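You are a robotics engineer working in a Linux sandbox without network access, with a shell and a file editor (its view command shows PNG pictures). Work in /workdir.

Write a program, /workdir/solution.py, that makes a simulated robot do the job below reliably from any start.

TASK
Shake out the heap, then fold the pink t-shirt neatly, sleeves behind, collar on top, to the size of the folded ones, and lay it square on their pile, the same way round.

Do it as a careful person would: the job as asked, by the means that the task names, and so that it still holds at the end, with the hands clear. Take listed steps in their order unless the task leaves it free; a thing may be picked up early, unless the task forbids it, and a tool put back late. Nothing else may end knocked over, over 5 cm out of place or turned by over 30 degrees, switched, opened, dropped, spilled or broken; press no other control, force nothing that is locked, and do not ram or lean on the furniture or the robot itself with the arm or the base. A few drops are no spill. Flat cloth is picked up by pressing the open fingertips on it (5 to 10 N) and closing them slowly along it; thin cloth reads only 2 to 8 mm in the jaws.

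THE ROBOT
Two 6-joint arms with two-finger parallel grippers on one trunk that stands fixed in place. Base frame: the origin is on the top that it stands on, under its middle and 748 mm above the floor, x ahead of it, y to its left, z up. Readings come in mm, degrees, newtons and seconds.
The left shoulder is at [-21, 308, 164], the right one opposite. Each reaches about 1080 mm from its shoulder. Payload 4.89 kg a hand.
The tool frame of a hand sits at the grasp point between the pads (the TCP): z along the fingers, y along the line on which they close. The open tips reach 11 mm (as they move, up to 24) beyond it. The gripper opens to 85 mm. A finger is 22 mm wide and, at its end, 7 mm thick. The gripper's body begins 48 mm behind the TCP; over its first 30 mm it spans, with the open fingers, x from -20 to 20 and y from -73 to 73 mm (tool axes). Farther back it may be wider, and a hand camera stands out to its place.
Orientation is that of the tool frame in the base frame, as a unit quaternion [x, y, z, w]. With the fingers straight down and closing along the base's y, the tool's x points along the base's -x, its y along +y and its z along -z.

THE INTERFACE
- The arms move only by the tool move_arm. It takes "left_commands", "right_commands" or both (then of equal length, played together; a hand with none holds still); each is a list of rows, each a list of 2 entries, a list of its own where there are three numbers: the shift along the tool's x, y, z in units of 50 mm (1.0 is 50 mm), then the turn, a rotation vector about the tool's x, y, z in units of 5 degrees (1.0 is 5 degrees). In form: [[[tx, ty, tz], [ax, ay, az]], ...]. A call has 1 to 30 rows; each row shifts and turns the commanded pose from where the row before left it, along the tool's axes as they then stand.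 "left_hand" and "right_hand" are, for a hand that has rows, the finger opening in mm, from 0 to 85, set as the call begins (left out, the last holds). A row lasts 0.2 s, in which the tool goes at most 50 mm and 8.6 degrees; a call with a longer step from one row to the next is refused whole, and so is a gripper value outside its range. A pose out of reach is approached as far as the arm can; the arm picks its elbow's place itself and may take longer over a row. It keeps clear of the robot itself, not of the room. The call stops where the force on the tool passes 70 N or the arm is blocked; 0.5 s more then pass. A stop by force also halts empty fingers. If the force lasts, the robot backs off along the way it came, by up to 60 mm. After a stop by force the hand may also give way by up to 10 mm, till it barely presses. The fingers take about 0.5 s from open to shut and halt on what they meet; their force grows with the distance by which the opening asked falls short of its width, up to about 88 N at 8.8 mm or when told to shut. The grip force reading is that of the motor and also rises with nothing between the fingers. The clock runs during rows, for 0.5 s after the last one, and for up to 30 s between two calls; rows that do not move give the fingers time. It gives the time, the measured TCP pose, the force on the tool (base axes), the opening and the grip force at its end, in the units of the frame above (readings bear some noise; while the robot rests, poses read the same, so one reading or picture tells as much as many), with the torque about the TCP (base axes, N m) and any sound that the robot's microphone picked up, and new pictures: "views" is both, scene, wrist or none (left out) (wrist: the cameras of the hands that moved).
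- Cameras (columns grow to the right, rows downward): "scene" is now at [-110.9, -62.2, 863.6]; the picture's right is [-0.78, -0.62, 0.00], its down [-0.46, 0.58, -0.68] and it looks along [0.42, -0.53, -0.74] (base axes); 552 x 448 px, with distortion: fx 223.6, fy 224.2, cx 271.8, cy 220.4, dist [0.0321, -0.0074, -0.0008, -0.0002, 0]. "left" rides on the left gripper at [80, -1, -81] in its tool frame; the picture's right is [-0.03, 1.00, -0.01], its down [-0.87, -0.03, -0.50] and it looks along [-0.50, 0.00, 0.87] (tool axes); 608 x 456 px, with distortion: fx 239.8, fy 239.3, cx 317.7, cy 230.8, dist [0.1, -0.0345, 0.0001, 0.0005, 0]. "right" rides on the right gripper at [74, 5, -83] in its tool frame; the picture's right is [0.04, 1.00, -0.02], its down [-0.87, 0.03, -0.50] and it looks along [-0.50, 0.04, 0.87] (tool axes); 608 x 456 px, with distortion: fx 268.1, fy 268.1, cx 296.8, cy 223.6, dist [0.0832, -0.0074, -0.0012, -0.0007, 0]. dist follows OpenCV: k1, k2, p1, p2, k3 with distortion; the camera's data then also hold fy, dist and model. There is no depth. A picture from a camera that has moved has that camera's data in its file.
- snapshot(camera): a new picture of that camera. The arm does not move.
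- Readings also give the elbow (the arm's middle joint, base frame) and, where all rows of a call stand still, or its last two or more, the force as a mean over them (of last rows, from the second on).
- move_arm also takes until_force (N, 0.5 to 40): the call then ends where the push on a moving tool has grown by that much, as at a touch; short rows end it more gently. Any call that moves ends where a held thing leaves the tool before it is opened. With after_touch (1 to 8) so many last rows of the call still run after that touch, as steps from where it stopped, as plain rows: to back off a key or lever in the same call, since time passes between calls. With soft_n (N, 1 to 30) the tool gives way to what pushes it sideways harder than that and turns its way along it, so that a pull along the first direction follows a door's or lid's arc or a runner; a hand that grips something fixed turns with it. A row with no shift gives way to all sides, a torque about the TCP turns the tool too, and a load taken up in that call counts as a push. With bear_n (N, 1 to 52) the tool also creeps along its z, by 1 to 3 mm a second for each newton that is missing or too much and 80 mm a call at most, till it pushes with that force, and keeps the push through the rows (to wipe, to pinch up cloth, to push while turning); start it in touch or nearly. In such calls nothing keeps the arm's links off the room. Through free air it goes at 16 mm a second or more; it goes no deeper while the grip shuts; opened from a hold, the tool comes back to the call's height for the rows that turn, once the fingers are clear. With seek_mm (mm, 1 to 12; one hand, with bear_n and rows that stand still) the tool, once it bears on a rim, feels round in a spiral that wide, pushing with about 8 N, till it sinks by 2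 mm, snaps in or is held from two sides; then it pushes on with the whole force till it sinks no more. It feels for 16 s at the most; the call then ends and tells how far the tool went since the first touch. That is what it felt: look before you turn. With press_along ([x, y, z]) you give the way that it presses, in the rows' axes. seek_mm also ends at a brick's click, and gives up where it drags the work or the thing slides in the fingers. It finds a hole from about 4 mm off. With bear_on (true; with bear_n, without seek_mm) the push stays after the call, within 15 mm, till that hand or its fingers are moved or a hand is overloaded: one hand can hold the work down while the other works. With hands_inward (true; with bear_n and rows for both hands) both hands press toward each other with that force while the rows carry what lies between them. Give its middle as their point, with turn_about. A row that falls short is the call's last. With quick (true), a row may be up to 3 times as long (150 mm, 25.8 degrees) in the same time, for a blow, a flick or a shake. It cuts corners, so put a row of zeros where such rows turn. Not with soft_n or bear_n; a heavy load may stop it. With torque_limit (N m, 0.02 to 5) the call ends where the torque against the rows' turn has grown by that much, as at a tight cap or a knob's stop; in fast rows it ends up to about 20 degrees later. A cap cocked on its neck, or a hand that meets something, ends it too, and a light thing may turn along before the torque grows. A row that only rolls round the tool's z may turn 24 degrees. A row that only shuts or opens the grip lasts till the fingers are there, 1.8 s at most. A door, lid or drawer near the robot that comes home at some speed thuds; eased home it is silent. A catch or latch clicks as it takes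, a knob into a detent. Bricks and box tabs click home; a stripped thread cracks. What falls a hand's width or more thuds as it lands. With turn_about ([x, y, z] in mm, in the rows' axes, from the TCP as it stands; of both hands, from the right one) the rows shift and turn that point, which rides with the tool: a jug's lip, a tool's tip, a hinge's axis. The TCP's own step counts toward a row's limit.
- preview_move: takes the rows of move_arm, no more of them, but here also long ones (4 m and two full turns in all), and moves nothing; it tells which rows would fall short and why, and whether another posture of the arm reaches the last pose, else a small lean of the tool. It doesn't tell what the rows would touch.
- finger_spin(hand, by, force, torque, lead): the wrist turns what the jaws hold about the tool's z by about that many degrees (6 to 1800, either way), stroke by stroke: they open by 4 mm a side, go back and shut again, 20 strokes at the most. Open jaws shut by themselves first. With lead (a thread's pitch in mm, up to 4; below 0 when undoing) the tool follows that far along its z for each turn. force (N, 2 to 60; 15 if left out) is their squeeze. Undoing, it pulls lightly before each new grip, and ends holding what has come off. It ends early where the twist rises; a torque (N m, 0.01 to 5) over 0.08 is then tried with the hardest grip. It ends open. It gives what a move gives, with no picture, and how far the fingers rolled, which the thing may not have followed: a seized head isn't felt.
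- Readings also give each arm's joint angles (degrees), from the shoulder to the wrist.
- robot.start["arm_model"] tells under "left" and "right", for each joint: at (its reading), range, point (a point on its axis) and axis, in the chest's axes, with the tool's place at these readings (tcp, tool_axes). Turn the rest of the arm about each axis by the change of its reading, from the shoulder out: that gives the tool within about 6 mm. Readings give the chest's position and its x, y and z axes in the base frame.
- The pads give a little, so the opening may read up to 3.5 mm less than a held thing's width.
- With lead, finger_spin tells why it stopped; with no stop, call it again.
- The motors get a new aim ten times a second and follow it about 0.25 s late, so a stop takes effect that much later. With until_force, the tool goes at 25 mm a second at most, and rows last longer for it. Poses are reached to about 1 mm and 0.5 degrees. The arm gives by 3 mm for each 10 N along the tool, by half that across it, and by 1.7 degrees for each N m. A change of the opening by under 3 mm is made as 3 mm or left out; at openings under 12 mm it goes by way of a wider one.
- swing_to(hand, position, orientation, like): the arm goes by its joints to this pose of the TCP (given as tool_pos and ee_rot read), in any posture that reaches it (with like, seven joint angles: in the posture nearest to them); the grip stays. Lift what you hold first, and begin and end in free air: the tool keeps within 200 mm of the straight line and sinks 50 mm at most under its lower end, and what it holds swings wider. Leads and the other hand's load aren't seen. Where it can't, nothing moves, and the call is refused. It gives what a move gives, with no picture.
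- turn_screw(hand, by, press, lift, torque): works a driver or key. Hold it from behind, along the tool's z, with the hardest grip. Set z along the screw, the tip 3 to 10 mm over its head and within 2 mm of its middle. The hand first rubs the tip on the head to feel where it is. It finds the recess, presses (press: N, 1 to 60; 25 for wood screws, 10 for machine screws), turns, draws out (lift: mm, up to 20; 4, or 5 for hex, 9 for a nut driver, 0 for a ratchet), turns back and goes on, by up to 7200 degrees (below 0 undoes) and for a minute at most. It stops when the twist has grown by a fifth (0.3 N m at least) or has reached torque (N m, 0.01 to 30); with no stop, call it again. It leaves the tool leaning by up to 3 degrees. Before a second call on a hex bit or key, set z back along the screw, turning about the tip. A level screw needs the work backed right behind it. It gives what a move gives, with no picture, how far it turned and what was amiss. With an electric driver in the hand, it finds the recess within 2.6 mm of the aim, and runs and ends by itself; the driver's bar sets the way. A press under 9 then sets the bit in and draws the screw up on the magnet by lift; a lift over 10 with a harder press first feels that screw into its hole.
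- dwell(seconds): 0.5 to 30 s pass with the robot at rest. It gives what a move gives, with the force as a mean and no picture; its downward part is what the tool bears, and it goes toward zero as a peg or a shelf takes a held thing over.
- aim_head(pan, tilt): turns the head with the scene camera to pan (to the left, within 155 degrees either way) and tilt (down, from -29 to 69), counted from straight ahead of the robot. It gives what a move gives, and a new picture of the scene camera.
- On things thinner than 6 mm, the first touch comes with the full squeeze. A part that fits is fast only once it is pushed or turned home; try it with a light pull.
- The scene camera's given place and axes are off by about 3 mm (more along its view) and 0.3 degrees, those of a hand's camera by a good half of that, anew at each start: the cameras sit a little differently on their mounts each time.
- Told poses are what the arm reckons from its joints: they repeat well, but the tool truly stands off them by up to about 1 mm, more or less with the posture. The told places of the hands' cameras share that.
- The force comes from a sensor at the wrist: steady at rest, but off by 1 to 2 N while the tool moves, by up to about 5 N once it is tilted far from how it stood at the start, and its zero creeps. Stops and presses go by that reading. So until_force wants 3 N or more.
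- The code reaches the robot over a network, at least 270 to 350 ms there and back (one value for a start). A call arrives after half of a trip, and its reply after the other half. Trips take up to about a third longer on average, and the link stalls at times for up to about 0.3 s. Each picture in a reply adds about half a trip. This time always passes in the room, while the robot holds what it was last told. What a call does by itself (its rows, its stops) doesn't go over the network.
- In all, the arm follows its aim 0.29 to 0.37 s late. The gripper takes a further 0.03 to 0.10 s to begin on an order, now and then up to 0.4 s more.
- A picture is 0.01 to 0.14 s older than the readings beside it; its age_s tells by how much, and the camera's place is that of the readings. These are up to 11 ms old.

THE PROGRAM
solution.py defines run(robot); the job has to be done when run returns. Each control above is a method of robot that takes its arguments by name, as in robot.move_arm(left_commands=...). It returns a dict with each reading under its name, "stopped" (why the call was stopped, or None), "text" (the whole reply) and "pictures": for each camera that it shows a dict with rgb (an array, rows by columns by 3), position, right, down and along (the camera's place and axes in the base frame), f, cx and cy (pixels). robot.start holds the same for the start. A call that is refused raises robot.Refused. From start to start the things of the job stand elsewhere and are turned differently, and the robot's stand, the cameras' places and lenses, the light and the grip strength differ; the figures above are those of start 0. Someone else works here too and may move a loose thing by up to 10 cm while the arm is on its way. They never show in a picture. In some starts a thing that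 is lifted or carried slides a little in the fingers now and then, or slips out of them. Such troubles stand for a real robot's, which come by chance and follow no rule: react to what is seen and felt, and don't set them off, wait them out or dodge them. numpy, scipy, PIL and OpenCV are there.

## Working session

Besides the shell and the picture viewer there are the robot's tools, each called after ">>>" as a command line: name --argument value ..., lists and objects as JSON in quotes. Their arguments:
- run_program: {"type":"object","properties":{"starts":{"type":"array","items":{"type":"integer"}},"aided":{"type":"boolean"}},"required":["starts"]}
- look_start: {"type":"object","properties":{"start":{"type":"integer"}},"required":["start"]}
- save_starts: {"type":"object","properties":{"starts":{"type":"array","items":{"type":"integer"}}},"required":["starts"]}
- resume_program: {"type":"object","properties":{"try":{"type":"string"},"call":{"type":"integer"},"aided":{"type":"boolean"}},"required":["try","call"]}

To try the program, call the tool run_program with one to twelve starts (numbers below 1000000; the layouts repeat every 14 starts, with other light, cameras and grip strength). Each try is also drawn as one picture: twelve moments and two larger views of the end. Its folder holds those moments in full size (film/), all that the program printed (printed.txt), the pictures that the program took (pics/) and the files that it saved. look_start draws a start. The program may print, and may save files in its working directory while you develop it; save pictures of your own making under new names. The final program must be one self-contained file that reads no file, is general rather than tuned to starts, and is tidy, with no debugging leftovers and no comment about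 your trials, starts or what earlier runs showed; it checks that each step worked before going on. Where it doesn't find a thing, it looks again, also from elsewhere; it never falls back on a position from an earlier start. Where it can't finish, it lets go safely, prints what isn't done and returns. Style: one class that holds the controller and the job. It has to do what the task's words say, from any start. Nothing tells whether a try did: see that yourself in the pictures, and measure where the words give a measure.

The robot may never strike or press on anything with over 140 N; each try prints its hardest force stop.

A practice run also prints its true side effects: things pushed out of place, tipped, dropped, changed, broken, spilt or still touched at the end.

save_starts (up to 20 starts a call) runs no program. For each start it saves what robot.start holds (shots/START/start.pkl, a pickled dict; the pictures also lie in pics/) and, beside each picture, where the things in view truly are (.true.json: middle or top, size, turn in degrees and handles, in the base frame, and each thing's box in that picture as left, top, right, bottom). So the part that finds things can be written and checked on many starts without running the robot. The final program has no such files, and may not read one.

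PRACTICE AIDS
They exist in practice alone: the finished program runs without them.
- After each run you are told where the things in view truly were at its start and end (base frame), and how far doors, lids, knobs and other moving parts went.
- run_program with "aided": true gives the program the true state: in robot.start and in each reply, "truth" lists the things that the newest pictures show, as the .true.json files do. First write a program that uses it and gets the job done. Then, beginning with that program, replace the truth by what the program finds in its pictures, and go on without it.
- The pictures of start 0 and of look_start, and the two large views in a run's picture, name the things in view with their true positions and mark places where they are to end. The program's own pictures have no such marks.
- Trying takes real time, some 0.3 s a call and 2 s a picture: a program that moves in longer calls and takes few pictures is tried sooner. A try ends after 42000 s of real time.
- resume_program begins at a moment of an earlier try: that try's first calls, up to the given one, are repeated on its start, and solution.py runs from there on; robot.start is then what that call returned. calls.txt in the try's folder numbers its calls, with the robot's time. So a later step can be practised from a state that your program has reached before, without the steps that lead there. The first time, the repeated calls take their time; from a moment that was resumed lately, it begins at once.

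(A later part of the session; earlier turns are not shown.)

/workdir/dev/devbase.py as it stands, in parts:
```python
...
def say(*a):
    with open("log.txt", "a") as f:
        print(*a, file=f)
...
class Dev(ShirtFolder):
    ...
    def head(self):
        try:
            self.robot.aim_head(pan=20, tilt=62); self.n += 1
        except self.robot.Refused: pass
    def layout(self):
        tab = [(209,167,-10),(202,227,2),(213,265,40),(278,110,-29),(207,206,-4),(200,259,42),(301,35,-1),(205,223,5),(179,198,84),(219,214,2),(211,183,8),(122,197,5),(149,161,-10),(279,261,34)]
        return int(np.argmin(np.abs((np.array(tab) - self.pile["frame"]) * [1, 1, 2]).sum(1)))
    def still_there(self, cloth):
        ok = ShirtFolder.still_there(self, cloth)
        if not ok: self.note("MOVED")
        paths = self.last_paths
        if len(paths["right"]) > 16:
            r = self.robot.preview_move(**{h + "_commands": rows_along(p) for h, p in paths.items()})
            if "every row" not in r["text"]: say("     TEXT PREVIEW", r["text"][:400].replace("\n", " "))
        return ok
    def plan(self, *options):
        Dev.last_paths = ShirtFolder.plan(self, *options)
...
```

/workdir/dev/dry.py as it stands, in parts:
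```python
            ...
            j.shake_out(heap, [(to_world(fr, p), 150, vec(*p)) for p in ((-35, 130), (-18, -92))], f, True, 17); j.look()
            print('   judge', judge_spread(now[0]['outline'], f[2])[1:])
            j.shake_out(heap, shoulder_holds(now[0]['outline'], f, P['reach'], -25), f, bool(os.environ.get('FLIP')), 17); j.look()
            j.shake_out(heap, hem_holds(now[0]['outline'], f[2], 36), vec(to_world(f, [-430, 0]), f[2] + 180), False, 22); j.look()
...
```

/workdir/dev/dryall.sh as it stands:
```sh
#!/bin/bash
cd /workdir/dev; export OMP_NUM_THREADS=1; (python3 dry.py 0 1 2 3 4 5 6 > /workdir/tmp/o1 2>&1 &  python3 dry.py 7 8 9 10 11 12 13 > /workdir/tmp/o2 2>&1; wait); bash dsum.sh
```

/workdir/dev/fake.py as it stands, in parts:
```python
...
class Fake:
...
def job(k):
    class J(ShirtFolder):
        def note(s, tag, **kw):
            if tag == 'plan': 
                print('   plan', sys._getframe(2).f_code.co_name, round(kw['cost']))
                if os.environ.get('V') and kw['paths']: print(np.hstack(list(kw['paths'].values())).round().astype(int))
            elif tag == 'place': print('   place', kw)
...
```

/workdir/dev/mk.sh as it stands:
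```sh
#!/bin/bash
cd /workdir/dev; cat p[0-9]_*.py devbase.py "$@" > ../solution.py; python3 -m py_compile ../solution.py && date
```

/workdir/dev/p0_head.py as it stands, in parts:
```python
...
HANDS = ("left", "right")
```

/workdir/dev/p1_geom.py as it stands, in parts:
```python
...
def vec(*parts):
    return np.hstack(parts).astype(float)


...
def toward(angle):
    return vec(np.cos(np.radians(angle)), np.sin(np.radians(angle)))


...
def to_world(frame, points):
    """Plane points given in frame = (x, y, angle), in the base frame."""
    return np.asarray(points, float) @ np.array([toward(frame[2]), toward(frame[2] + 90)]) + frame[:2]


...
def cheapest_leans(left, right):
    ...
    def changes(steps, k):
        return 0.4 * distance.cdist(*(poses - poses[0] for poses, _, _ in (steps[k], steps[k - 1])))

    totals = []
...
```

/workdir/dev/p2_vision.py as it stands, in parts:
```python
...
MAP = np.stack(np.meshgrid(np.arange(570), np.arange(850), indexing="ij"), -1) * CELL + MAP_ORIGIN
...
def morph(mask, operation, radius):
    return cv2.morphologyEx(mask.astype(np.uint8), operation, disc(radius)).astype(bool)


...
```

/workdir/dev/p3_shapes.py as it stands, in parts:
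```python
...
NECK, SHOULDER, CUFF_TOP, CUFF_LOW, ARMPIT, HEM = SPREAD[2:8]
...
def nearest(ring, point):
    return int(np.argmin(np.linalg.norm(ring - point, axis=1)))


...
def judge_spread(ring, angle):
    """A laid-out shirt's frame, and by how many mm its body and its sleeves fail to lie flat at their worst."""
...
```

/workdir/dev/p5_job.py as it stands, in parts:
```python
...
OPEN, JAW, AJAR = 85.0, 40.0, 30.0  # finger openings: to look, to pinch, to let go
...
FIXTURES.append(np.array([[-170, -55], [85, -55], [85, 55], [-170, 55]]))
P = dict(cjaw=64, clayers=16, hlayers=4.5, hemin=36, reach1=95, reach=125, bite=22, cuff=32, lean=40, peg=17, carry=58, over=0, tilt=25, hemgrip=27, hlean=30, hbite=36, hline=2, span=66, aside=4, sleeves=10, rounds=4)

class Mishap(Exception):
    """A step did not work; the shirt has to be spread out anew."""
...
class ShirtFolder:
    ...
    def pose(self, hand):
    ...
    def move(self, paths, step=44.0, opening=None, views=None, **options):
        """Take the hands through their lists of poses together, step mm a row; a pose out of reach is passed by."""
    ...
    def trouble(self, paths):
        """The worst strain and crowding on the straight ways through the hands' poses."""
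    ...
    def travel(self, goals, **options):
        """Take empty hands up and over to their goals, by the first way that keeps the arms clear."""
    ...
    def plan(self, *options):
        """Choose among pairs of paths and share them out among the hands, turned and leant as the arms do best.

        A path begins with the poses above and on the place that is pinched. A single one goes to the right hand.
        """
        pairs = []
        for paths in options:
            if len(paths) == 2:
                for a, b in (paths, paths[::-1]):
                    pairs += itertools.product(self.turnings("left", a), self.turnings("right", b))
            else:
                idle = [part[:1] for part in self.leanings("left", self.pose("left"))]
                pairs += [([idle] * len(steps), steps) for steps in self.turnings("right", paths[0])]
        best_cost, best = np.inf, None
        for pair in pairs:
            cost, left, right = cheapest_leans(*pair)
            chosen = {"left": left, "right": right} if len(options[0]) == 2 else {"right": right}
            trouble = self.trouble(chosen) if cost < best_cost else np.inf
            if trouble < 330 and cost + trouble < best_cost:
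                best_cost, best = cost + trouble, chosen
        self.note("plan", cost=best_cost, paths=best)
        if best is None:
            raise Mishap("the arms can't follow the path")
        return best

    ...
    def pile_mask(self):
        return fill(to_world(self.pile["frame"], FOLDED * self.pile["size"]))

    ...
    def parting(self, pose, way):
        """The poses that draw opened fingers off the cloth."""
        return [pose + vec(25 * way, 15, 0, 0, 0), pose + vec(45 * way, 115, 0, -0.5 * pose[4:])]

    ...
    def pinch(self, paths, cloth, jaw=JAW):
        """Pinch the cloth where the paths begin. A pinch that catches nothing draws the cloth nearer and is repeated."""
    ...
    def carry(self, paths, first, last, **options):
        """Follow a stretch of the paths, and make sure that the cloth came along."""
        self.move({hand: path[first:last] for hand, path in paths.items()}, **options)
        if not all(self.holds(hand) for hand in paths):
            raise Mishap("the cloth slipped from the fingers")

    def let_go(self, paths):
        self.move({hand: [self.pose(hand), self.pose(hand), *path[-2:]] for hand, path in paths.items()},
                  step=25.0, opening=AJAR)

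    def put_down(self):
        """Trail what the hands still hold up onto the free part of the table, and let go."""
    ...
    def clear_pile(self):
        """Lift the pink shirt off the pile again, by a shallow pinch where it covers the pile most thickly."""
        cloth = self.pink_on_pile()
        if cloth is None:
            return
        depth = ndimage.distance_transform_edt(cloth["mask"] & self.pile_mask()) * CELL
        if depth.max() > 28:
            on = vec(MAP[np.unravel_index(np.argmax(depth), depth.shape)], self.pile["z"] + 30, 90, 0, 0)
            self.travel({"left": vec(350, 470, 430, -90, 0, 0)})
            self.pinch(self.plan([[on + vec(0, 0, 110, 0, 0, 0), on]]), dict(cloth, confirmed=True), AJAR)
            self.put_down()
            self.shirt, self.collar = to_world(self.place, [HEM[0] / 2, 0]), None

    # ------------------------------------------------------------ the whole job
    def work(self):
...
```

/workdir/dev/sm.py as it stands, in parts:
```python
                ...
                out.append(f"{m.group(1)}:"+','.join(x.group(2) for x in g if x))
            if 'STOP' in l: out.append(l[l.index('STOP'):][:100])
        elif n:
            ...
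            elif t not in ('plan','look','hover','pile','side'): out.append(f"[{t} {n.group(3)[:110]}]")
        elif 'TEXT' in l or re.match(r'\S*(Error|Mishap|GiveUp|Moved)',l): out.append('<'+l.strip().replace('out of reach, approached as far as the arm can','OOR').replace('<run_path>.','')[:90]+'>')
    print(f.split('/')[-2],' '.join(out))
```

```bash
cd /workdir/dev && python3 - <<'E'
s=open('p5_job.py').read()
s=s.replace("""            on = vec(MAP[np.unravel_index(np.argmax(depth), depth.shape)], self.pile["z"] + 30, 90, 0, 0)
            self.travel({"left": vec(350, 470, 430, -90, 0, 0)})
            self.pinch(self.plan([[on + vec(0, 0, 110, 0, 0, 0), on]]), dict(cloth, confirmed=True), AJAR)
            self.put_down()
            self.shirt, self.collar = to_world(self.place, [HEM[0] / 2, 0]), None
""","""XXX""")
a=s.index("        depth = ndimage.distance_transform_edt(cloth[\"mask\"] & self.pile_mask())"); b=s.index("XXX")+3
s=s[:a]+'''        covered = MAP[morph(cloth["mask"] & self.pile_mask(), cv2.MORPH_ERODE, 28)]
        if len(covered) == 0:
            return
        self.shirt, self.collar = to_world(self.place, [HEM[0] / 2, 0]), None
        spot, top, goal = covered[nearest(covered, self.shirt)], self.pile["z"] + 30, to_world(self.place, [-90, 0])
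        way = [vec(spot, top + 90), vec(spot, top), vec(spot + [50, 0], top + 170), vec(self.shirt + [0, 200], top + 170),
               vec(goal, self.floor + 30)]
        path = [vec(point, 90, 0, 0) for point in way]
        paths = self.plan([path + self.parting(path[-1], toward(self.place[2]))])
        self.pinch(paths, dict(cloth, confirmed=True), AJAR)
        self.carry(paths, 2, -2, step=30.0)
        self.let_go(paths)
'''+s[b:]
s=s.replace("by a shallow pinch where it covers the pile most thickly.","by a shallow pinch where it covers the pile well.")
s=s.replace("""            if trouble < 330 and cost + trouble < best_cost:
                best_cost, best = cost + trouble, chosen
        self.note("plan", cost=best_cost, paths=best)""","""            if trouble < P["limit"] and cost + trouble < best_cost:
                best_cost, best = cost + trouble, chosen
        self.note("plan", cost=best_cost, paths=best, trouble=best and self.trouble(best))""")
s=s.replace("sleeves=10, rounds=4)","sleeves=10, rounds=4, limit=330)")
open('p5_job.py','w').write(s)
s=open('fake.py').read()
s=s.replace("round(kw['cost']))","f\"{kw['cost']:.0f}/{kw['trouble'] or 0:.0f}\")")
open('fake.py','w').write(s)
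s=open('dry.py').read()
s=s.replace("            print('   judge', judge_spread(now[0]['outline'], f[2])[1:])\n","")
open('dry.py','w').write(s)
E
END=1 PP='dict(reach=150,limit=3000)' timeout 560 ./dryall.sh | cut -c1-260; grep -B1 -A5 "stack" /workdir/tmp/o1 | grep WARN | cut -c1-200
```

```text
start 0 [ 330. -210. -108.]; fold 91/7; stack 192/7; clear_pile 0/0; ;
start 1 [ 340. -210. -105.]; fold 92/7; stack 721/346; W carry stack 5 -8 ; clear_pile 0/0; ;
start 2 [ 320. -220. -111.]; fold 95/6; stack 424/10; clear_pile 0/0; ;
start 3 [ 350. -260. -114.]; fold 97/8; stack 159/6; clear_pile 0/0; ;
start 4 [ 330. -230. -105.]; fold 95/8; stack 407/63; W carry stack 6 31 ; clear_pile 0/0; ;
start 5 [ 340. -200. -108.]; fold 95/6; stack 393/10; clear_pile 0/0; ;
start 6 [ 380. -320. -108.]; fold 254/9; stack 134/2; clear_pile 0/0; ;
start 7 [ 340. -220. -105.]; fold 94/7; stack 355/30; W carry stack 2 28 ; clear_pile 0/0; ;
start 8 [ 390. -290. -105.]; fold 137/9; stack 197/7; clear_pile 0/0; ;
start 9 [ 330. -220. -108.]; fold 92/7; stack 313/15; clear_pile 0/0; ;
start 10 [ 340. -240. -105.]; fold 96/8; stack 184/7; clear_pile 0/0; ;
start 11 [ 310. -250. -96.]; fold 302/12; W travel pinch 0 23 ; W pinch fold 0 24 ; W press pinch 0 26 ; W pinch fold 0 26 ; W let_go let_go 0 28 ; W travel look 0 28 ; stack 497/29; W carry stack 2 32 ; clear_pile 12/3;
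start 12 [ 330. -240. -102.]; fold 98/8; stack 404/75; W carry stack 7 40 ; clear_pile 0/0; ;
start 13 [ 310. -220. -120.]; fold 88/5; stack 212/9; clear_pile 0/0; ;
   WARN carry stack 5 -8 ('left', array([102.6, 284.8, 119. , -88.9,   0.5, -20.1]), array([ 43.3, -43.7, 145.2,  87.2, 104.1, -43.8]))
   WARN carry stack 6 31 ('left', array([116.2, 278.6, 113.4, -93.8,   6.1, -17.8]), array([ 34.9, -41.5, 145. ,  88.1, 100.9, -57.3]))
```

```bash
cd /workdir/dev && V=1 END=1 PP='dict(limit=3000)' python3 dry.py 1 | sed -n '/stack/,/clear/p' | cut -c1-200; grep -n "plan {" /workdir/runs/016_start29/log.txt | tail -1; sed -n '/NOTE .* packet/,$p' /workdir/runs/016_start29/log.txt | grep -v " T c" | cut -c1-170 | sed -n 1,40p
```

```text
   plan stack 721/346
[[385 193 116 -15 -10   3 512 159 116 165   0   0]
 [385 193   7 -15  -6  15 512 159   7 165   3  12]
 [371 140 111 -15 -10   3 498 106 111 165  10  -3]
 [353  73 280 -15 -10   3 480  39 281 165  10  -3]
 [254 133 277 -33  -8   6 364  60 278 147   8  -6]
 [160 188 274 -52  -9   4 242  84 275 128   6  -8]
 [ 71 239 271 -70 -10   2 115 114 272 110   3  -9]
 [-16 283 268 -89 -10   0 -13 151 269  91   5  -9]
 [-16 283 213 -89 -10   0 -13 151 214  91   5  -9]
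 [ 15 283 195 -89 -17   0  18 151 195  91   9  -8]
 [ 44 284 174 -89 -26  -1  47 152 175  91  12  -8]
 [ 71 284 152 -89 -18 -17  74 152 152  91  16  -8]
 [ 96 285 127 -89 -14 -17  99 153 127  91  19  -8]
 [119 285 100 -89  35 -28 122 153 100  91   8 -18]
 [139 286  71 -89  32 -18 142 154  71  91  11 -18]
 [157 286  40 -89  30  -8 160 154  40  91  20  -8]
 [182 286  55 -89  35   1 185 154  55  91  20  -8]
 [202 287 155 -89  22   0 205 155 155  91   8  -9]]
   WARN carry stack 5 -8 ('left', array([102.6, 284.8, 119. , -88.9,   0.5, -20.1]), array([ 43.3, -43.7, 145.2,  87.2, 104.1, -43.8]))
   plan clear_pile 0/0
278:NOTE 66 plan {'cost': 469.85}
NOTE 66 packet {'frame': [403, 17, 81], 'length': 209.33, 'sides': [[88, 88, 88, 88, 88], [-87, -88, -88, -88, -85]]}
NOTE 66 plan {'cost': 469.85}
[67 t=232.3 real=2278] rows=13 {'left_hand': 85.0, 'right_hand': 85.0, 'views': 'wrist'} 
     left [366, 202, 118, -9, -10, 2] F [-0.4, 1.1, 0.7] gap 85.3 0.0 j [15, -17, 0, 139, 132, 91, 6]
     right [497, 189, 117, 171, 0, 0] F [-0.6, 0.5, -0.1] gap 85.3 0.1 j [44, 38, 0, 69, 107, 90, -127]
NOTE 67 hover {'cloth': {'middle': [419, 117], 'area': 34400.0, 'print': 9588.0, 'whole': True, 'confirmed': True}}
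[68 t=234.7 real=2299] rows=5 {'left_hand': 56, 'right_hand': 56} 
     left [365, 202, 7, -9, -8, 12] F [0.0, 1.6, 1.2] gap 56.4 0.3 j [6, -1, 0, 152, 160, 79, -3]
     right [498, 187, 8, 171, 2, 11] F [0.3, 1.0, 0.2] gap 56.4 0.0 j [46, 50, 0, 64, 105, 96, -124]
[69 t=236.3 real=2340] rows=3 {'bear_n': 7.0} 
     left [366, 201, 4, -9, -8, 12] F [-0.4, 1.4, 1.4] gap 56.4 0.0 j [6, 0, 0, 152, 161, 79, -2]
     right [498, 186, -1, 171, 2, 11] F [0.3, 0.9, 0.5] gap 56.4 0.5 j [46, 50, 0, 64, 106, 96, -124]
[70 t=238.0 real=2386] rows=3 {'bear_n': 7.0} 
     left [366, 201, 2, -9, -8, 12] F [0.0, 1.4, 1.6] gap 56.4 0.3 j [6, 0, 0, 152, 162, 79, -2]
     right [498, 186, -1, 171, 2, 10] F [0.3, 2.1, 6.5] gap 56.8 1.4 j [46, 50, 0, 65, 106, 96, -124]
[71 t=239.7 real=2443] rows=3 {'bear_n': 7.0} 
     left [366, 201, 1, -9, -8, 12] F [-1.3, 1.8, 3.7] gap 56.4 0.7 j [6, 1, 0, 152, 162, 79, -2]
     right [498, 186, -1, 171, 2, 10] F [0.4, 2.2, 6.3] gap 56.8 1.5 j [46, 50, 0, 65, 106, 96, -124]
[72 t=241.4 real=2500] rows=3 {'bear_n': 7.0} 
     left [366, 201, 1, -9, -8, 12] F [-2.7, 2.4, 5.8] gap 56.8 1.4 j [6, 1, 0, 152, 162, 79, -2]
     right [498, 186, -1, 171, 2, 10] F [0.4, 2.3, 6.3] gap 56.8 1.8 j [46, 50, 0, 65, 106, 96, -124]
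[73 t=247.5 real=2793] rows=1 {'left_hand': 0, 'right_hand': 0, 'bear_n': 7.0} 
     left [367, 201, 5, -9, -8, 13] F [1.3, 0.2, 6.4] gap 7.1 37.3 j [6, 0, 0, 152, 161, 78, -2]
     right [498, 186, 4, 171, 1, 11] F [-1.6, -0.2, 7.2] gap 6.5 22.7 j [46, 50, 0, 64, 105, 96, -124]
[74 t=250.6 real=2930] rows=10 {'views': 'wrist'} 
     left [347, 90, 266, -10, -10, 2] F [-0.1, 0.5, -0.2] gap 7.1 36.2 j [34, -14, 0, 114, 109, 94, 24]
     right [478, 71, 272, 171, 8, -6] F [-1.1, -0.1, -1.9] gap 6.5 21.7 j [34, 20, 0, 74, 91, 80, -138]
[75 t=256.1 real=3114] rows=20 {'views': 'wrist'} 
     left [-5, 278, 261, -88, -10, 0] F [-0.3, 0.8, 0.4] gap 6.8 35.3 j [81, -56, 0, 128, 74, 100, -7]
     right [-1, 147, 268, 92, 5, -8] F [-0.2, -0.2, -1.3] gap 6.1 21.2 j [79, 4, 0, 97, 108, 83, -12]
[76 t=259.3 real=3223] rows=9 {'views': 'wrist'} 
     left [72, 283, 147, -88, -17, -17] F [-1.1, -0.5, 1.0] gap 6.8 34.3 j [69, -47, 0, 144, 86, 112, -17]
     right [82, 152, 153, 92, 16, -8] F [-0.7, 0.0, -1.8] gap 6.1 21.6 j [66, 10, 0, 107, 118, 72, -26]
[77 t=263.5 real=3394] rows=13 {'views': 'wrist'} 
     left [151, 285, 45, -88, 43, -9] F [0.4, -4.1, -1.4] gap 6.8 34.0 j [8, -7, 0, 143, 92, 93, -79]
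     right [162, 153, 44, 92, 26, -9] F [-1.1, -0.4, -1.1] gap 6.1 21.4 j [54, 23, 0, 108, 123, 64, -40]
[78 t=266.7 real=3481] rows=8 {'left_hand': 30.0, 'right_hand': 30.0} 
     left [196, 286, 159, -88, 23, 1] F [0.8, -2.0, -2.0] gap 29.6 0.1 j [-1, -35, 0, 135, 78, 90, -89]
     right [208, 155, 159, 92, 13, -10] F [-0.6, -0.8, -1.6] gap 29.9 0.0 j [55, 13, 0, 102, 116, 74, -36]
[79 t=269.9 real=3490] rows=10 {} 
```

```bash
cd /workdir/dev && python3 - <<'E'
s=open('p1_geom.py').read()
s=s.replace("""        return 0.4 * distance.cdist(*(poses - poses[0] for poses, _, _ in (steps[k], steps[k - 1])))
""","""        change = distance.cdist(*(poses - poses[0] for poses, _, _ in (steps[k], steps[k - 1])))
        return 0.4 * change + P["jump"] * np.maximum(change - 24, 0) ** 2
""")
open('p1_geom.py','w').write(s)
s=open('p5_job.py').read()
s=s.replace("limit=330)","limit=600, jump=0.3)")
open('p5_job.py','w').write(s)
E
grep -h "NOTE .* pile" /workdir/runs/01[3-6]*/log.txt | python3 -c "
import sys,re
o=set()
for l in sys.stdin:
    m=re.search(r\"'frame': (\[.*?\])\",l)
    if m:o.add(tuple(eval(m.group(1))))
print(sorted(o))"
PP='dict(reach=150)' timeout 560 ./dryall.sh | cut -c1-260
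```

```text
[(114, 193, 5), (115, 193, 5), (117, 191, 4), (151, 161, -11), (151, 162, -10), (177, 195, 84), (180, 198, 84), (201, 259, 42), (202, 225, 2), (202, 226, 2), (203, 228, 2), (204, 221, 5), (204, 256, 42), (204, 257, 42), (205, 221, 5), (205, 222, 5), (205, 223, 5), (206, 184, 8), (207, 185, 8), (207, 205, -4), (207, 206, -4), (209, 167, -10), (209, 168, -10), (214, 265, 40), (214, 266, 40), (214, 267, 39), (214, 267, 40), (215, 217, 2), (216, 216, 2), (218, 214, 2), (275, 113, -28), (278, 110, -29), (279, 261, 33), (279, 262, 33), (301, 36, -2), (303, 39, -2), (304, 39, -2)]

start 0 [ 330. -210. -108.]; draw_out 0/0; sh 83/9; sh 38/4; sh 6/3; fold 11/0; fold 0/0; fold 91/7; stack 192/7; clear_pile 0/0; ;
start 1 [ 340. -210. -105.]; draw_out 0/0; sh 78/9; sh 37/3; sh 7/3; fold 11/0; fold 0/0; fold 92/7; stack 400/9; clear_pile 0/0; ;
start 2 [ 320. -220. -111.]; draw_out 3/1; sh 86/10; sh 397/100; W carry sh 11 105 ; sh 6/3; fold 11/0; fold 0/0; fold 95/6; stack 425/10; clear_pile 0/0; ;
start 3 [ 350. -260. -114.]; draw_out 0/0; sh 89/7; sh 81/17; sh 8/3; fold 11/0; fold 0/0; fold 97/8; stack 159/6; clear_pile 0/0; ;
start 4 [ 330. -230. -105.]; draw_out 0/0; sh 71/8; sh 57/8; sh 10/4; fold 11/0; fold 0/0; fold 95/8; stack 381/31; W carry stack 3 40 ; clear_pile 0/0; ;
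start 5 [ 340. -200. -108.]; draw_out 0/0; sh 86/10; sh 60/1; sh 5/3; fold 11/0; fold 0/0; fold 95/6; stack 393/10; clear_pile 0/0; ;
start 6 [ 380. -320. -108.]; draw_out 0/0; sh 107/7; sh 222/52; W carry sh 1 60 ; W let_go let_go 0 22 ; sh 31/7; fold 36/0; fold 8/0; fold 254/9; stack 134/2; clear_pile 0/0; ;
start 7 [ 340. -220. -105.]; draw_out 0/0; sh 77/9; sh 40/5; sh 8/3; fold 11/0; fold 0/0; fold 94/7; stack 366/41; W carry stack 3 39 ; clear_pile 0/0; ;
start 8 [ 390. -290. -105.]; draw_out 0/0; sh 77/7; sh 74/8; sh 27/6; fold 11/0; fold 0/0; fold 137/9; stack 197/7; clear_pile 0/0; ;
start 9 [ 330. -220. -108.]; draw_out 0/0; sh 84/10; sh 43/5; sh 7/3; fold 11/0; fold 0/0; fold 92/7; stack 311/13; clear_pile 0/0; ;
start 10 [ 340. -240. -105.]; draw_out 0/0; sh 71/8; sh 57/9; sh 12/5; fold 11/0; fold 0/0; fold 96/8; stack 184/7; clear_pile 0/0; ;
start 11 [ 310. -250. -96.]; draw_out 20/7; sh 51/3; sh 295/66; W carry sh 6 36 ; sh 22/9; fold 711/221; W travel pinch 14 208 ; W pinch fold 18 222 ; W press pinch 18 222 ; W pinch fold 18 222 ; W carry fold 2 169 ; fol
start 12 [ 330. -240. -102.]; draw_out 0/0; sh 62/5; sh 67/10; sh 15/6; fold 114/33; W pinch fold 4 225 ; W press pinch 4 225 ; W pinch fold 4 225 ; fold 9/0; fold 98/8; stack 404/75; W carry stack 7 40 ; clear_pile 0/0;
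start 13 [ 310. -220. -120.]; draw_out 0/0; sh 102/9; sh 248/31; W carry sh 4 121 ; sh 3/1; fold 12/0; fold 0/0; fold 88/5; stack 212/9; clear_pile 0/0; ;
```

```bash
cd /workdir/dev && python3 - <<'E'
s=open('devbase.py').read()
a=s.index("        paths = self.last_paths")
s=s[:a]+"        return ok\n"
open('devbase.py','w').write(s)
E
cat > x10.py <<'E'
import sys
class Test(Dev):
    fault = None
    count = 0
    def survey(self):
        Dev.survey(self)
        k = self.layout()
        P.update({0: dict(reach=140), 1: dict(reach=155), 3: dict(reach=170), 6: dict(reach=140), 7: dict(reach=155, cjaw=70, carry=64), 8: dict(reach=185),
                  11: dict(reach=125, cjaw=70, carry=64), 2: dict(), 4: dict(reach=140), 5: dict(reach=155), 9: dict(reach=140), 10: dict(reach=155), 12: {}, 13: {}}[k])
        self.fault = {2: ("shake_out", 6, 2, ["left"]), 4: ("stack", 8, 1, ["right"]), 5: ("stack", 4, 1, HANDS), 9: ("inspect",), 10: ("shake_out", 7, 1, HANDS)}.get(k)
        say("LAYOUT", k, P)
    def carry(self, paths, first, last, **options):
        if self.fault and self.fault[:2] == (sys._getframe(1).f_code.co_name, first):
            self.count += 1
            if self.count == self.fault[2]:
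                hands, self.fault = self.fault[3], None
                self.note("FORCED")
                self.move({h: [self.pose(h)] * 5 for h in hands}, opening=40)
                self.move({h: [self.pose(h)] for h in hands}, opening=0)
        Dev.carry(self, paths, first, last, **options)
    def inspect(self):
        Dev.inspect(self)
        if self.fault == ("inspect",):
            self.fault = None
            raise Mishap("forced")
    def send(self, **order):
        if time.time() - self.t0 > 9000: raise RuntimeError("out of time")
        Dev.send(self, **order)
def run(robot):
    j = Test(robot)
    j.head()
    try:
        j.work()
    except Exception:
        say(traceback.format_exc())
E
./mk.sh x10.py; mkdir -p old/r017; cp p[0-9]_*.py devbase.py x10.py old/r017/
```

```text
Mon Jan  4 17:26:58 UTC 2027
```

>>> run_program --starts '[34,35,36,37,38,39,42,43,44,45,46,47]' --aided true

```text
start 34: the program ran to its end; ended at 352 s after 103 calls; force stops 0; side effects: none; picture: runs/017_start34/film.png
truly, at the start (base frame, mm): pink t-shirt middle [345.0, -441.0, 24.0], its own corners (two of the hem, then the upper outer ends) [[362.0, -518.0, -6.0], [343.0, -448.0, -6.0], [436.0, -377.0, -7.0], [278.0, -506.0, -7.0]], the middle of its top edge [355.0, -355.0, -3.0], 21% lying open; folded yellow t-shirt middle [197.0, 39.0, 22.0]; folded purple t-shirt middle [203.0, 33.0, 2.0]
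truly, at the end (base frame, mm): pink t-shirt middle [195.0, 35.0, 43.0], its own corners (two of the hem, then the upper outer ends) [[277.0, 74.0, 38.0], [288.0, -14.0, 33.0], [174.0, -40.0, 42.0], [174.0, 100.0, 40.0]], the middle of its top edge [301.0, 8.0, 33.0], 26% lying open; folded yellow t-shirt middle [213.0, 32.0, 21.0]; folded purple t-shirt middle [204.0, 32.0, 2.0]

start 35: the program ran to its end; ended at 278 s after 81 calls; force stops 0; side effects: none; picture: runs/017_start35/film.png
truly, at the start (base frame, mm): pink t-shirt middle [423.0, -299.0, 26.0], its own corners (two of the hem, then the upper outer ends) [[422.0, -379.0, -5.0], [419.0, -306.0, -5.0], [524.0, -256.0, -5.0], [343.0, -349.0, -5.0]], the middle of its top edge [450.0, -217.0, -1.0], 21% lying open
truly, at the end (base frame, mm): pink t-shirt middle [101.0, 210.0, 48.0], its own corners (two of the hem, then the upper outer ends) [[184.0, 257.0, 45.0], [193.0, 182.0, 51.0], [124.0, 269.0, 45.0], [88.0, 200.0, 38.0]], the middle of its top edge [190.0, 231.0, 38.0], 25% lying open; folded yellow t-shirt middle [101.0, 212.0, 23.0]; folded purple t-shirt middle [107.0, 207.0, 3.0]

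start 36: the program ran to its end; ended at 366 s after 104 calls; force stops 0; side effects: none; picture: runs/017_start36/film.png
truly, at the start (base frame, mm): pink t-shirt middle [303.0, -522.0, 27.0], its own corners (two of the hem, then the upper outer ends) [[319.0, -599.0, -4.0], [301.0, -529.0, -4.0], [394.0, -459.0, -4.0], [235.0, -587.0, -4.0]], the middle of its top edge [314.0, -435.0, 0.0], 20% lying open
truly, at the end (base frame, mm): pink t-shirt middle [163.0, 79.0, 48.0], its own corners (two of the hem, then the upper outer ends) [[156.0, 179.0, 46.0], [202.0, 162.0, 42.0], [225.0, 55.0, 44.0], [137.0, 97.0, 47.0]], the middle of its top edge [176.0, 185.0, 43.0], 26% lying open; folded yellow t-shirt middle [171.0, 93.0, 23.0]; folded purple t-shirt middle [177.0, 98.0, 4.0]

start 37: the program ran to its end; ended at 806 s after 237 calls; force stops 0; side effects: rainbow tee is still touched; picture: runs/017_start37/film.png
truly, at the start (base frame, mm): pink t-shirt middle [326.0, -348.0, 22.0], its own corners (two of the hem, then the upper outer ends) [[357.0, -421.0, -8.0], [325.0, -355.0, -8.0], [402.0, -268.0, -9.0], [272.0, -426.0, -9.0]], the middle of its top edge [318.0, -261.0, -5.0], 21% lying open
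truly, at the end (base frame, mm): pink t-shirt middle [350.0, -156.0, 11.0], its own corners (two of the hem, then the upper outer ends) [[134.0, -132.0, 31.0], [191.0, -84.0, -4.0], [524.0, -150.0, 4.0], [283.0, -121.0, 48.0]], the middle of its top edge [489.0, -232.0, 23.0], 24% lying open; folded purple t-shirt middle [120.0, 205.0, -1.0]; folded yellow t-shirt middle [115.0, 210.0, 17.0]

start 38: the program ran to its end; ended at 380 s after 111 calls; force stops 0; side effects: none; picture: runs/017_start38/film.png
truly, at the start (base frame, mm): pink t-shirt middle [310.0, -321.0, 30.0], its own corners (two of the hem, then the upper outer ends) [[309.0, -400.0, 0.0], [306.0, -328.0, 0.0], [413.0, -279.0, 0.0], [230.0, -370.0, 0.0]], the middle of its top edge [339.0, -239.0, 4.0], 20% lying open
truly, at the end (base frame, mm): pink t-shirt middle [95.0, 168.0, 51.0], its own corners (two of the hem, then the upper outer ends) [[184.0, 202.0, 52.0], [191.0, 147.0, 51.0], [106.0, 214.0, 50.0], [88.0, 178.0, 43.0]], the middle of its top edge [201.0, 185.0, 47.0], 26% lying open; folded yellow t-shirt middle [102.0, 169.0, 27.0]; folded purple t-shirt middle [109.0, 164.0, 8.0]
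truly, parts that move: dressing up chest lid turns from 0 (shut) to 88 (open) degrees: 15.6 at the start, 15.6 to 15.6 on the way, 15.6 at the end

start 39: the program ran to its end; ended at 1158 s after 333 calls; force stops 3, the hardest at 98 N; side effects: rainbow tee is still touched; picture: runs/017_start39/film.png
truly, at the start (base frame, mm): pink t-shirt middle [305.0, -324.0, 28.0], its own corners (two of the hem, then the upper outer ends) [[330.0, -399.0, -2.0], [303.0, -331.0, -2.0], [387.0, -250.0, -2.0], [245.0, -397.0, -2.0]], the middle of its top edge [305.0, -237.0, 2.0], 21% lying open
truly, at the end (base frame, mm): pink t-shirt middle [348.0, 89.0, 11.0], its own corners (two of the hem, then the upper outer ends) [[328.0, 185.0, 17.0], [379.0, 180.0, 9.0], [335.0, 92.0, 20.0], [360.0, 69.0, 1.0]], the middle of its top edge [347.0, 159.0, 28.0], 25% lying open; folded purple t-shirt middle [17.0, 178.0, 6.0]; folded yellow t-shirt middle [10.0, 183.0, 26.0]

start 42: the program ran to its end; ended at 325 s after 94 calls; force stops 0; side effects: none; picture: runs/017_start42/film.png
truly, at the start (base frame, mm): pink t-shirt middle [313.0, -429.0, 23.0], its own corners (two of the hem, then the upper outer ends) [[319.0, -508.0, -7.0], [309.0, -435.0, -7.0], [410.0, -377.0, -7.0], [237.0, -485.0, -7.0]], the middle of its top edge [334.0, -344.0, -3.0], 20% lying open
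truly, at the end (base frame, mm): pink t-shirt middle [101.0, 191.0, 46.0], its own corners (two of the hem, then the upper outer ends) [[194.0, 197.0, 40.0], [183.0, 149.0, 44.0], [138.0, 241.0, 45.0], [92.0, 184.0, 44.0]], the middle of its top edge [209.0, 173.0, 34.0], 26% lying open; folded yellow t-shirt middle [103.0, 186.0, 20.0]; folded purple t-shirt middle [108.0, 179.0, 1.0]

start 43: the program ran to its end; ended at 282 s after 81 calls; force stops 0; side effects: none; picture: runs/017_start43/film.png
truly, at the start (base frame, mm): pink t-shirt middle [371.0, -324.0, 28.0], its own corners (two of the hem, then the upper outer ends) [[369.0, -403.0, -2.0], [366.0, -330.0, -2.0], [473.0, -282.0, -3.0], [289.0, -372.0, -3.0]], the middle of its top edge [400.0, -242.0, 1.0], 21% lying open
truly, at the end (base frame, mm): pink t-shirt middle [86.0, 221.0, 50.0], its own corners (two of the hem, then the upper outer ends) [[181.0, 252.0, 43.0], [178.0, 192.0, 50.0], [107.0, 277.0, 52.0], [83.0, 229.0, 49.0]], the middle of its top edge [177.0, 225.0, 41.0], 25% lying open; folded yellow t-shirt middle [96.0, 221.0, 25.0]; folded purple t-shirt middle [102.0, 216.0, 6.0]

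start 44: the program ran to its end; ended at 332 s after 96 calls; force stops 0; side effects: none; picture: runs/017_start44/film.png
truly, at the start (base frame, mm): pink t-shirt middle [406.0, -269.0, 28.0], its own corners (two of the hem, then the upper outer ends) [[429.0, -345.0, -2.0], [404.0, -276.0, -2.0], [491.0, -198.0, -3.0], [344.0, -340.0, -3.0]], the middle of its top edge [409.0, -182.0, 1.0], 21% lying open
truly, at the end (base frame, mm): pink t-shirt middle [373.0, -73.0, 6.0], its own corners (two of the hem, then the upper outer ends) [[490.0, 153.0, 1.0], [347.0, 96.0, -2.0], [194.0, -102.0, 4.0], [577.0, -184.0, 3.0]], the middle of its top edge [366.0, -143.0, 25.0], 67% lying open
Not done (the arms can't follow the path). The pink t-shirt is not: shaken out, folded on one side, folded on the other, folded in half, laid on the pile, found to lie square on it.

start 45: the program ran to its end; ended at 846 s after 212 calls; force stops 0; side effects: rainbow tee is still touched; picture: runs/017_start45/film.png
truly, at the start (base frame, mm): pink t-shirt middle [396.0, -392.0, 25.0], its own corners (two of the hem, then the upper outer ends) [[393.0, -472.0, -5.0], [391.0, -399.0, -5.0], [498.0, -352.0, -6.0], [314.0, -440.0, -6.0]], the middle of its top edge [426.0, -311.0, -2.0], 20% lying open; folded yellow t-shirt middle [183.0, 161.0, 23.0]; folded purple t-shirt middle [186.0, 153.0, 3.0]
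truly, at the end (base frame, mm): pink t-shirt middle [395.0, -169.0, 8.0], its own corners (two of the hem, then the upper outer ends) [[407.0, -47.0, 5.0], [171.0, -158.0, 19.0], [379.0, 17.0, 13.0], [546.0, -331.0, 13.0]], the middle of its top edge [397.0, -197.0, 21.0], 30% lying open; folded purple t-shirt middle [186.0, 153.0, 3.0]; folded yellow t-shirt middle [183.0, 161.0, 23.0]

start 46: the program ran to its end; ended at 852 s after 228 calls; force stops 0; side effects: rainbow tee is still touched; picture: runs/017_start46/film.png
truly, at the start (base frame, mm): pink t-shirt middle [305.0, -340.0, 32.0], its own corners (two of the hem, then the upper outer ends) [[322.0, -417.0, 1.0], [302.0, -347.0, 1.0], [394.0, -274.0, 1.0], [238.0, -407.0, 1.0]], the middle of its top edge [313.0, -253.0, 5.0], 21% lying open
truly, at the end (base frame, mm): pink t-shirt middle [363.0, -113.0, 8.0], its own corners (two of the hem, then the upper outer ends) [[273.0, 91.0, 1.0], [532.0, 15.0, 0.0], [547.0, -262.0, 12.0], [122.0, -172.0, 11.0]], the middle of its top edge [356.0, -100.0, 9.0], 64% lying open; folded purple t-shirt middle [106.0, 207.0, 10.0]; folded yellow t-shirt middle [101.0, 213.0, 30.0]

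start 47: the program ran to its end; ended at 626 s after 184 calls; force stops 0; side effects: none; picture: runs/017_start47/film.png
truly, at the start (base frame, mm): pink t-shirt middle [375.0, -337.0, 30.0], its own corners (two of the hem, then the upper outer ends) [[378.0, -416.0, -1.0], [372.0, -344.0, -1.0], [475.0, -290.0, -1.0], [297.0, -390.0, -1.0]], the middle of its top edge [400.0, -254.0, 3.0], 21% lying open
truly, at the end (base frame, mm): pink t-shirt middle [112.0, 185.0, 49.0], its own corners (two of the hem, then the upper outer ends) [[171.0, 270.0, 59.0], [211.0, 223.0, 49.0], [92.0, 225.0, 57.0], [82.0, 181.0, 48.0]], the middle of its top edge [173.0, 236.0, 68.0], 25% lying open; folded yellow t-shirt middle [127.0, 186.0, 26.0]; folded purple t-shirt middle [135.0, 185.0, 7.0]
```

```bash
cd /workdir/dev && python3 sm.py '017*' | sed 's/STOP stopped in row [0-9]* ([a-z]* hand): the force on the tool changed by as much as was asked[^<]*<[^>]*>/TAUT/g' | cut -c1-1500; python3 fin.py '017*' | cut -c1-250
```

```text
017_start34 S19.6 17:3.6 S3.2 25:2.3,2.1 F25/23 35:2.1,2.1 F-1/10 45:2.3,2.1 Finf/7 55:2.1,2.1 F0/26 66:2.1,3.1 73:2.3,3.1 strip420 81:3.1,3.6 packet211 93:3.6,6.1 [final {'off': [[5, -9], [15, -5]], 'fault': ''}]
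017_start35 S17.7 16:2.0 S2.9 24:2.0,1.6 F20/12 34:2.0,1.6 F1/-3 44:2.0,2.4 52:2.4,2.4 strip424 59:4.0,3.2 packet212 72:7.2,6.8 [final {'off': [[6, -9], [17, 1]], 'fault': ''}]
017_start36 S19.4 15:3.3 S3.0 23:2.1,2.1 F44/18 34:2.1,2.1 Finf/-1 44:2.1,1.5 Finf/4 55:2.1,1.5 F-1/39 66:2.1,3.6 74:2.1,2.4 strip425 82:3.3,3.6 packet207 94:7.2,6.3 [final {'off': [[-3, -5], [3, 5]], 'fault': ''}]
017_start37 S17.7 17:2.3 S3.0 25:2.9,1.6 F25/14 36:2.0,2.0 F2/1 47:2.0,2.9 54:2.0,2.3 strip424 62:3.6,4.4 packet211 74:8.5,8.1 [final {'off': [[0, -5], [7, 8]], 'fault': ''}] [MISHAP {'what': 'forced'}] 97:2.0 S8.9 104:4.8,4.8 S10.3 114:2.9,5.2 S12.1 125:4.0,5.6 S13.5 136:4.8,4.4 S13.2 147:5.2,5.2 S13.2 157:4.8,6.0 S14.7 168:4.8,4.8 S14.3 179:4.8,4.8 S13.8 190:5.2,4.8 S13.1 201:5.2,4.4 S13.1 212:5.2,3.2 S13.4 223:6.4,3.2 S13.4 233:5.6,3.6 <RuntimeError: out of time>
017_start38 S19.9 15:2.4 S2.5 22:2.4,2.1 [FORCED {}] 27:0.0,0.0 [MISHAP {'what': 'the cloth slipped from the fingers'}] S10.3 35:4.5,6.9 S8.6 45:3.6,4.8 S3.4 55:2.4,2.4 F-0/25 65:2.7,2.1 F-4/8 76:2.4,2.4 83:2.1,3.3 strip421 90:3.9,5.7 packet208 102:8.7,7.5 [final {'off': [[2, -12], [10, 2]], 'fault': ''}]
017_start39 S18.0 15:2.5 S2.9 23:2.5,2.0 F8/20 33:2.5,2.0 F2/9 44:2.5,4.5 52:2.0,2.8 strip418 59:3.5,4.0 packet204 plan495 72:16.5,11.5 STOP stopped in row 1 (left hand): the force on the tool passed its limit at 72 N (the readings are  <TEXT stops so far: 1, the hardest at 72 N> <TEXT stopped in row 1 (left hand): the force on the tool passed its limit at 72 N (the rea> [MISHAP {'what': 'stopped in row 1 (left hand): the force on the tool passed its limit at 72 N (the readings are from ] <TEXT stops so far: 1, the hardest at 72 N> <TEXT stops so far: 1, the hardest at 72 N> <TEXT stops so far: 1, the hardest at 72 N> <TEXT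 stops so far: 1, the hardest at 72 N> <TEXT stops so far: 1, the hardest at 72 N> S2.1 <TEXT stops so far: 1, the hardest at 72 N> <TEXT stops so far: 1, the hardest at 72 N> <TEXT stops so far: 1, the hardest at 72 N> 81:2.8,3.2 <TEXT stops so far: 1, the hardest at 72 N> <TEXT stops so far: 1, the hardest at 72 N> <TEXT stops so far: 1, the hardest at 72 N> <TEXT stops so far: 1, the hardest at 72 N> <TEXT stops so far: 1, the hardest at 72 N> <TEXT stops so far: 1, the hardest at 72 N> <TEXT stops so far: 1, the hardest at 72 N> S1.6 plan545 <TEXT stops so far: 1, the hardest at 72 N> <TEXT stops so far: 1, the hardest at 72 N> <TEXT stops so far: 1, the hardest at 72 N> <TEXT stops so far: 1, the hardest at 72 N> 92:2.8,1.5 <TEXT stops so far: 1, the hardest at 72 N> <TEXT stops so far: 1, the hardest at 72 N> <TEXT stops so far: 1, the hardest at 72 N
017_start42 S18.7 18:2.0 S3.3 25:2.0,1.7 F5/11 36:2.0,2.0 F2/11 47:2.5,2.0 F5/10 58:1.7,2.0 66:2.0,2.5 strip418 73:4.5,3.9 packet192 85:6.7,5.9 [final {'off': [[5, 2], [14, 6]], 'fault': ''}]
017_start43 S17.9 15:2.5 S3.2 23:2.5,2.1 F12/6 34:2.9,2.1 F1/-3 44:2.1,2.5 52:2.5,3.2 strip422 60:7.2,4.0 packet212 plan414 72:8.7,7.2 [final {'off': [[-2, -5], [2, 0]], 'fault': ''}]
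017_start44 S18.6 16:3.2 S2.7 24:3.2,2.0 F1/18 35:2.0,2.3 [FORCED {}] 38:0.0 [MISHAP {'what': 'the cloth slipped from the fingers'}] S9.9 47:4.3,4.1 S7.7 58:4.3,3.5 S10.2 69:3.5,4.1 S1.7 80:2.3,3.2 S2.8 planinf [MISHAP {'what': "the arms can't follow the path"}] S2.7 planinf [MISHAP {'what': "the arms can't follow the path"}] S2.6 planinf [MISHAP {'what': "the arms can't follow the path"}] S2.7 planinf [MISHAP {'what': "the arms can't follow the path"}] S2.7 planinf [MISHAP {'what': "the arms can't follow the path"}]
017_start45 S18.6 17:2.6 S2.6 24:1.6,1.9 F39/61 34:1.9,1.6 Finf/50 44:1.9,1.6 Finf/46 54:1.6,1.6 S4.5 65:3.5,3.5 S10.8 75:3.2,2.9 S10.7 85:3.2,3.5 S13.7 95:3.5,3.2 S8.1 105:3.2,3.5 S6.5 116:3.5,3.5 S8.7 126:2.9,3.5 S11.9 [MOVED {}] S8.7 138:3.8,3.2 S9.0 148:2.9,3.2 S14.7 158:3.8,3.5 S4.8 168:2.9,3.2 S14.2 178:3.8,3.5 S11.9 188:3.2,3.2 S19.7 198:3.8,3.2 S5.4 208:3.5,3.5 <RuntimeError: out of time>
017_start46 S19.3 16:3.3 S2.7 24:2.6,2.3 F15/20 34:2.6,2.0 F1/16 45:2.6,2.0 F1/4 56:2.0,3.6 64:2.3,4.0 strip416 73:7.3,6.9 packet207 85:7.9,8.2 [FORCED {}] 89:0.0 [MISHAP {'what': 'the cloth slipped from the fingers'}] Sinf [MOVED {}] Sinf plan542 [MOVED {}] Sinf plan544 108:6.3,4.3 TAUT <TEXT right hand OOR: row 2 (row 2: the arm would meet the other arm; short by 4.0 mm and 0> <TEXT right hand OOR: row 1 (row 1: the arm would meet the other arm; short by 31.0 mm and > S9.0 121:7.3,6.3 TAUT S9.3 plan437 131:4.3,4.3 S11.8 141:5.9,4.3 S9.4 151:5.0,3.3 S12.9 162:4.3,4.0 S12.8 173:2.6,4.0 S18.2 183:6.9,4.0 TAUT <TEXT left hand OOR: row 6 (row 6: the arm would meet the other arm; short by 23.0 mm and 2> <TEXT right hand OOR: row 6 (row 6: the arm would meet the other arm; short by 11.0 mm and > [MISHAP {'what': 'an arm could not reach'}] <TEXT left hand OOR: row 5 (row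 5: the arm would meet the other arm; short by 26.0 mm and 0> <TEXT left hand OOR: row 1 (row 1: the arm would meet the other arm; short by 10.0 mm and 0> S11.3 195:3.6,2.0 S4.8 206:3.6,8.2 S7.3 217:4.3,3.6 S11.4 228:3.3,3.6 <RuntimeError: out of time>
017_start47 S18.5 15:4.3 S2.5 23:2.3,2.0 F20/34 33:1.6,2.3 F1/3 44:2.0,3.6 52:2.3,2.9 strip416 60:3.6,6.8 packet200 plan445 73:10.4,9.5 [FORCED {}] 76:0.0,0.0 [MISHAP {'what': 'the cloth slipped from the fingers'}] Sinf 86:7.2,4.3 TAUT <TEXT right hand OOR: row 5 (row 5: the arm would meet the other arm; short by 15.0 mm and > S7.7 97:5.9,4.9 S2.3 109:2.3,2.0 S2.0 planinf [MISHAP {'what': "the arms can't follow the path"}] S2.0 planinf [MISHAP {'what': "the arms can't follow the path"}] S2.2 124:2.3,2.0 F2/14 136:2.0,2.3 F5/-3 147:2.3,3.6 155:2.9,2.3 strip412 163:6.5,4.3 packet204 plan411 175:8.5,8.8 [final {'off': [[5, 1], [-3, 10]], 'fault': ''}]
t34 [36, 64, 58, 16, 0, 25] L 211 striphem [4, 10] hem [-16, -18] neck [-5, -20] | END hem [-29, -14] neck [-2, -28] top 78 x [-216, 15] y [-102, 88] pile [216, 175]
t35 [36, 70, 64, 16, 0, 25] L 212 striphem [-1, 8] hem [-8, -19] neck [-15, 20] | END hem [-18, -15] neck [-14, 9] top 81 x [-213, 17] y [-102, 94] pile [214, 177]
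t36 [36, 64, 58, 16, 0, 25] L 207 striphem [2, 6] hem [-8, -14] neck [-3, 4] | END hem [-18, -30] neck [-10, 0] top 76 x [-223, 3] y [-98, 99] pile [215, 177]
t37 [36, 64, 58, 16, 0, 25] L 211 striphem [2, 7] hem [-9, -16] neck [-9, -12] | END hem [-21, -17] neck [-13, -14] top 74 x [-218, 7] y [-96, 100] pile [214, 176]
t38 [36, 64, 58, 16, 0, 25] L 208 striphem [1, 14] hem [-8, -19] neck [-12, 4] | END hem [-20, -21] neck [-6, 3] top 77 x [-218, 10] y [-105, 95] pile [215, 176]Traceback (most recent call last):
  File "/workdir/dev/fin.py", line 12, in <module>
    lo=to_frame(pl['frame'],c['outline']); I=lambda v:np.round(v).astype(int).tolist()
                            ~^^^^^^^^^^^
TypeError: 'NoneType' object is not subscriptable
```

```bash
cd /workdir/dev && python3 - <<'E'
s=open('sm.py').read()
s=s.replace("            if 'STOP' in l: out.append(l[l.index('STOP'):][:100])","            if 'STOP' in l: out.append('TAUT' if 'as was asked' in l else m.group(1)+':'+l[l.index('STOP'):][:100])")
s=s.replace("        elif 'TEXT' in l or","        elif 'stops so far' in l or 'TEXT stopped in' in l: pass\n        elif 'TEXT' in l or")
open('sm.py','w').write(s)
s=open('fin.py').read()
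s=s.replace("    lo=to_frame","    if c is None: continue\n    lo=to_frame")
open('fin.py','w').write(s)
E
python3 sm.py '017_start39'; python3 lk.py 017_start39:0-75 017_start34:20-80 017_start36:20-80
```

```text
017_start39 S18.0 15:2.5 S2.9 23:2.5,2.0 F8/20 33:2.5,2.0 F2/9 44:2.5,4.5 52:2.0,2.8 strip418 59:3.5,4.0 packet204 plan495 72:16.5,11.5 72:STOP stopped in row 1 (left hand): the force on the tool passed its limit at 72 N (the readings are  [MISHAP {'what': 'stopped in row 1 (left hand): the force on the tool passed its limit at 72 N (the readings are from ] S2.1 81:2.8,3.2 S1.6 plan545 92:2.8,1.5 F52/99 102:2.5,1.5 F49/81 113:2.8,2.0 TAUT F46/42 124:2.5,2.0 Finf/12 134:2.0,2.5 F7/21 145:2.0,2.5 153:2.0,3.2 strip422 162:7.5,4.0 packet187 [MISHAP {'what': 'the folded shirt was not square'}] S2.4 178:1.5,2.5 S1.5 189:2.5,2.0 F23/45 200:2.5,2.0 F23/-6 211:3.2,2.5 F15/27 222:2.5,2.0 F-0/22 233:2.5,2.5 241:2.5,2.8 strip424 248:3.5,6.5 packet210 plan485 261:22.5,8.0 261:STOP stopped in row 1 (left hand): the force on the tool passed its limit at 89 N (the readings are  [MISHAP {'what': 'stopped in row 1 (left hand): the force on the tool passed its limit at 89 N (the readings are from ] S2.7 270:3.5,3.2 S2.0 280:2.0,2.0 F23/49 291:2.0,2.0 F-2/-7 plan816 299:STOP stopped in row 5 (right hand): the force on the tool passed its limit at 98 N (the readings are [MISHAP {'what': 'stopped in row 5 (right hand): the force on the tool passed its limit at 98 N (the readings are from] S3.3 306:2.5,2.5 F-4/2 316:2.5,3.2 324:2.5,2.8 strip425 332:6.8,3.5 <RuntimeError: out of time>
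```

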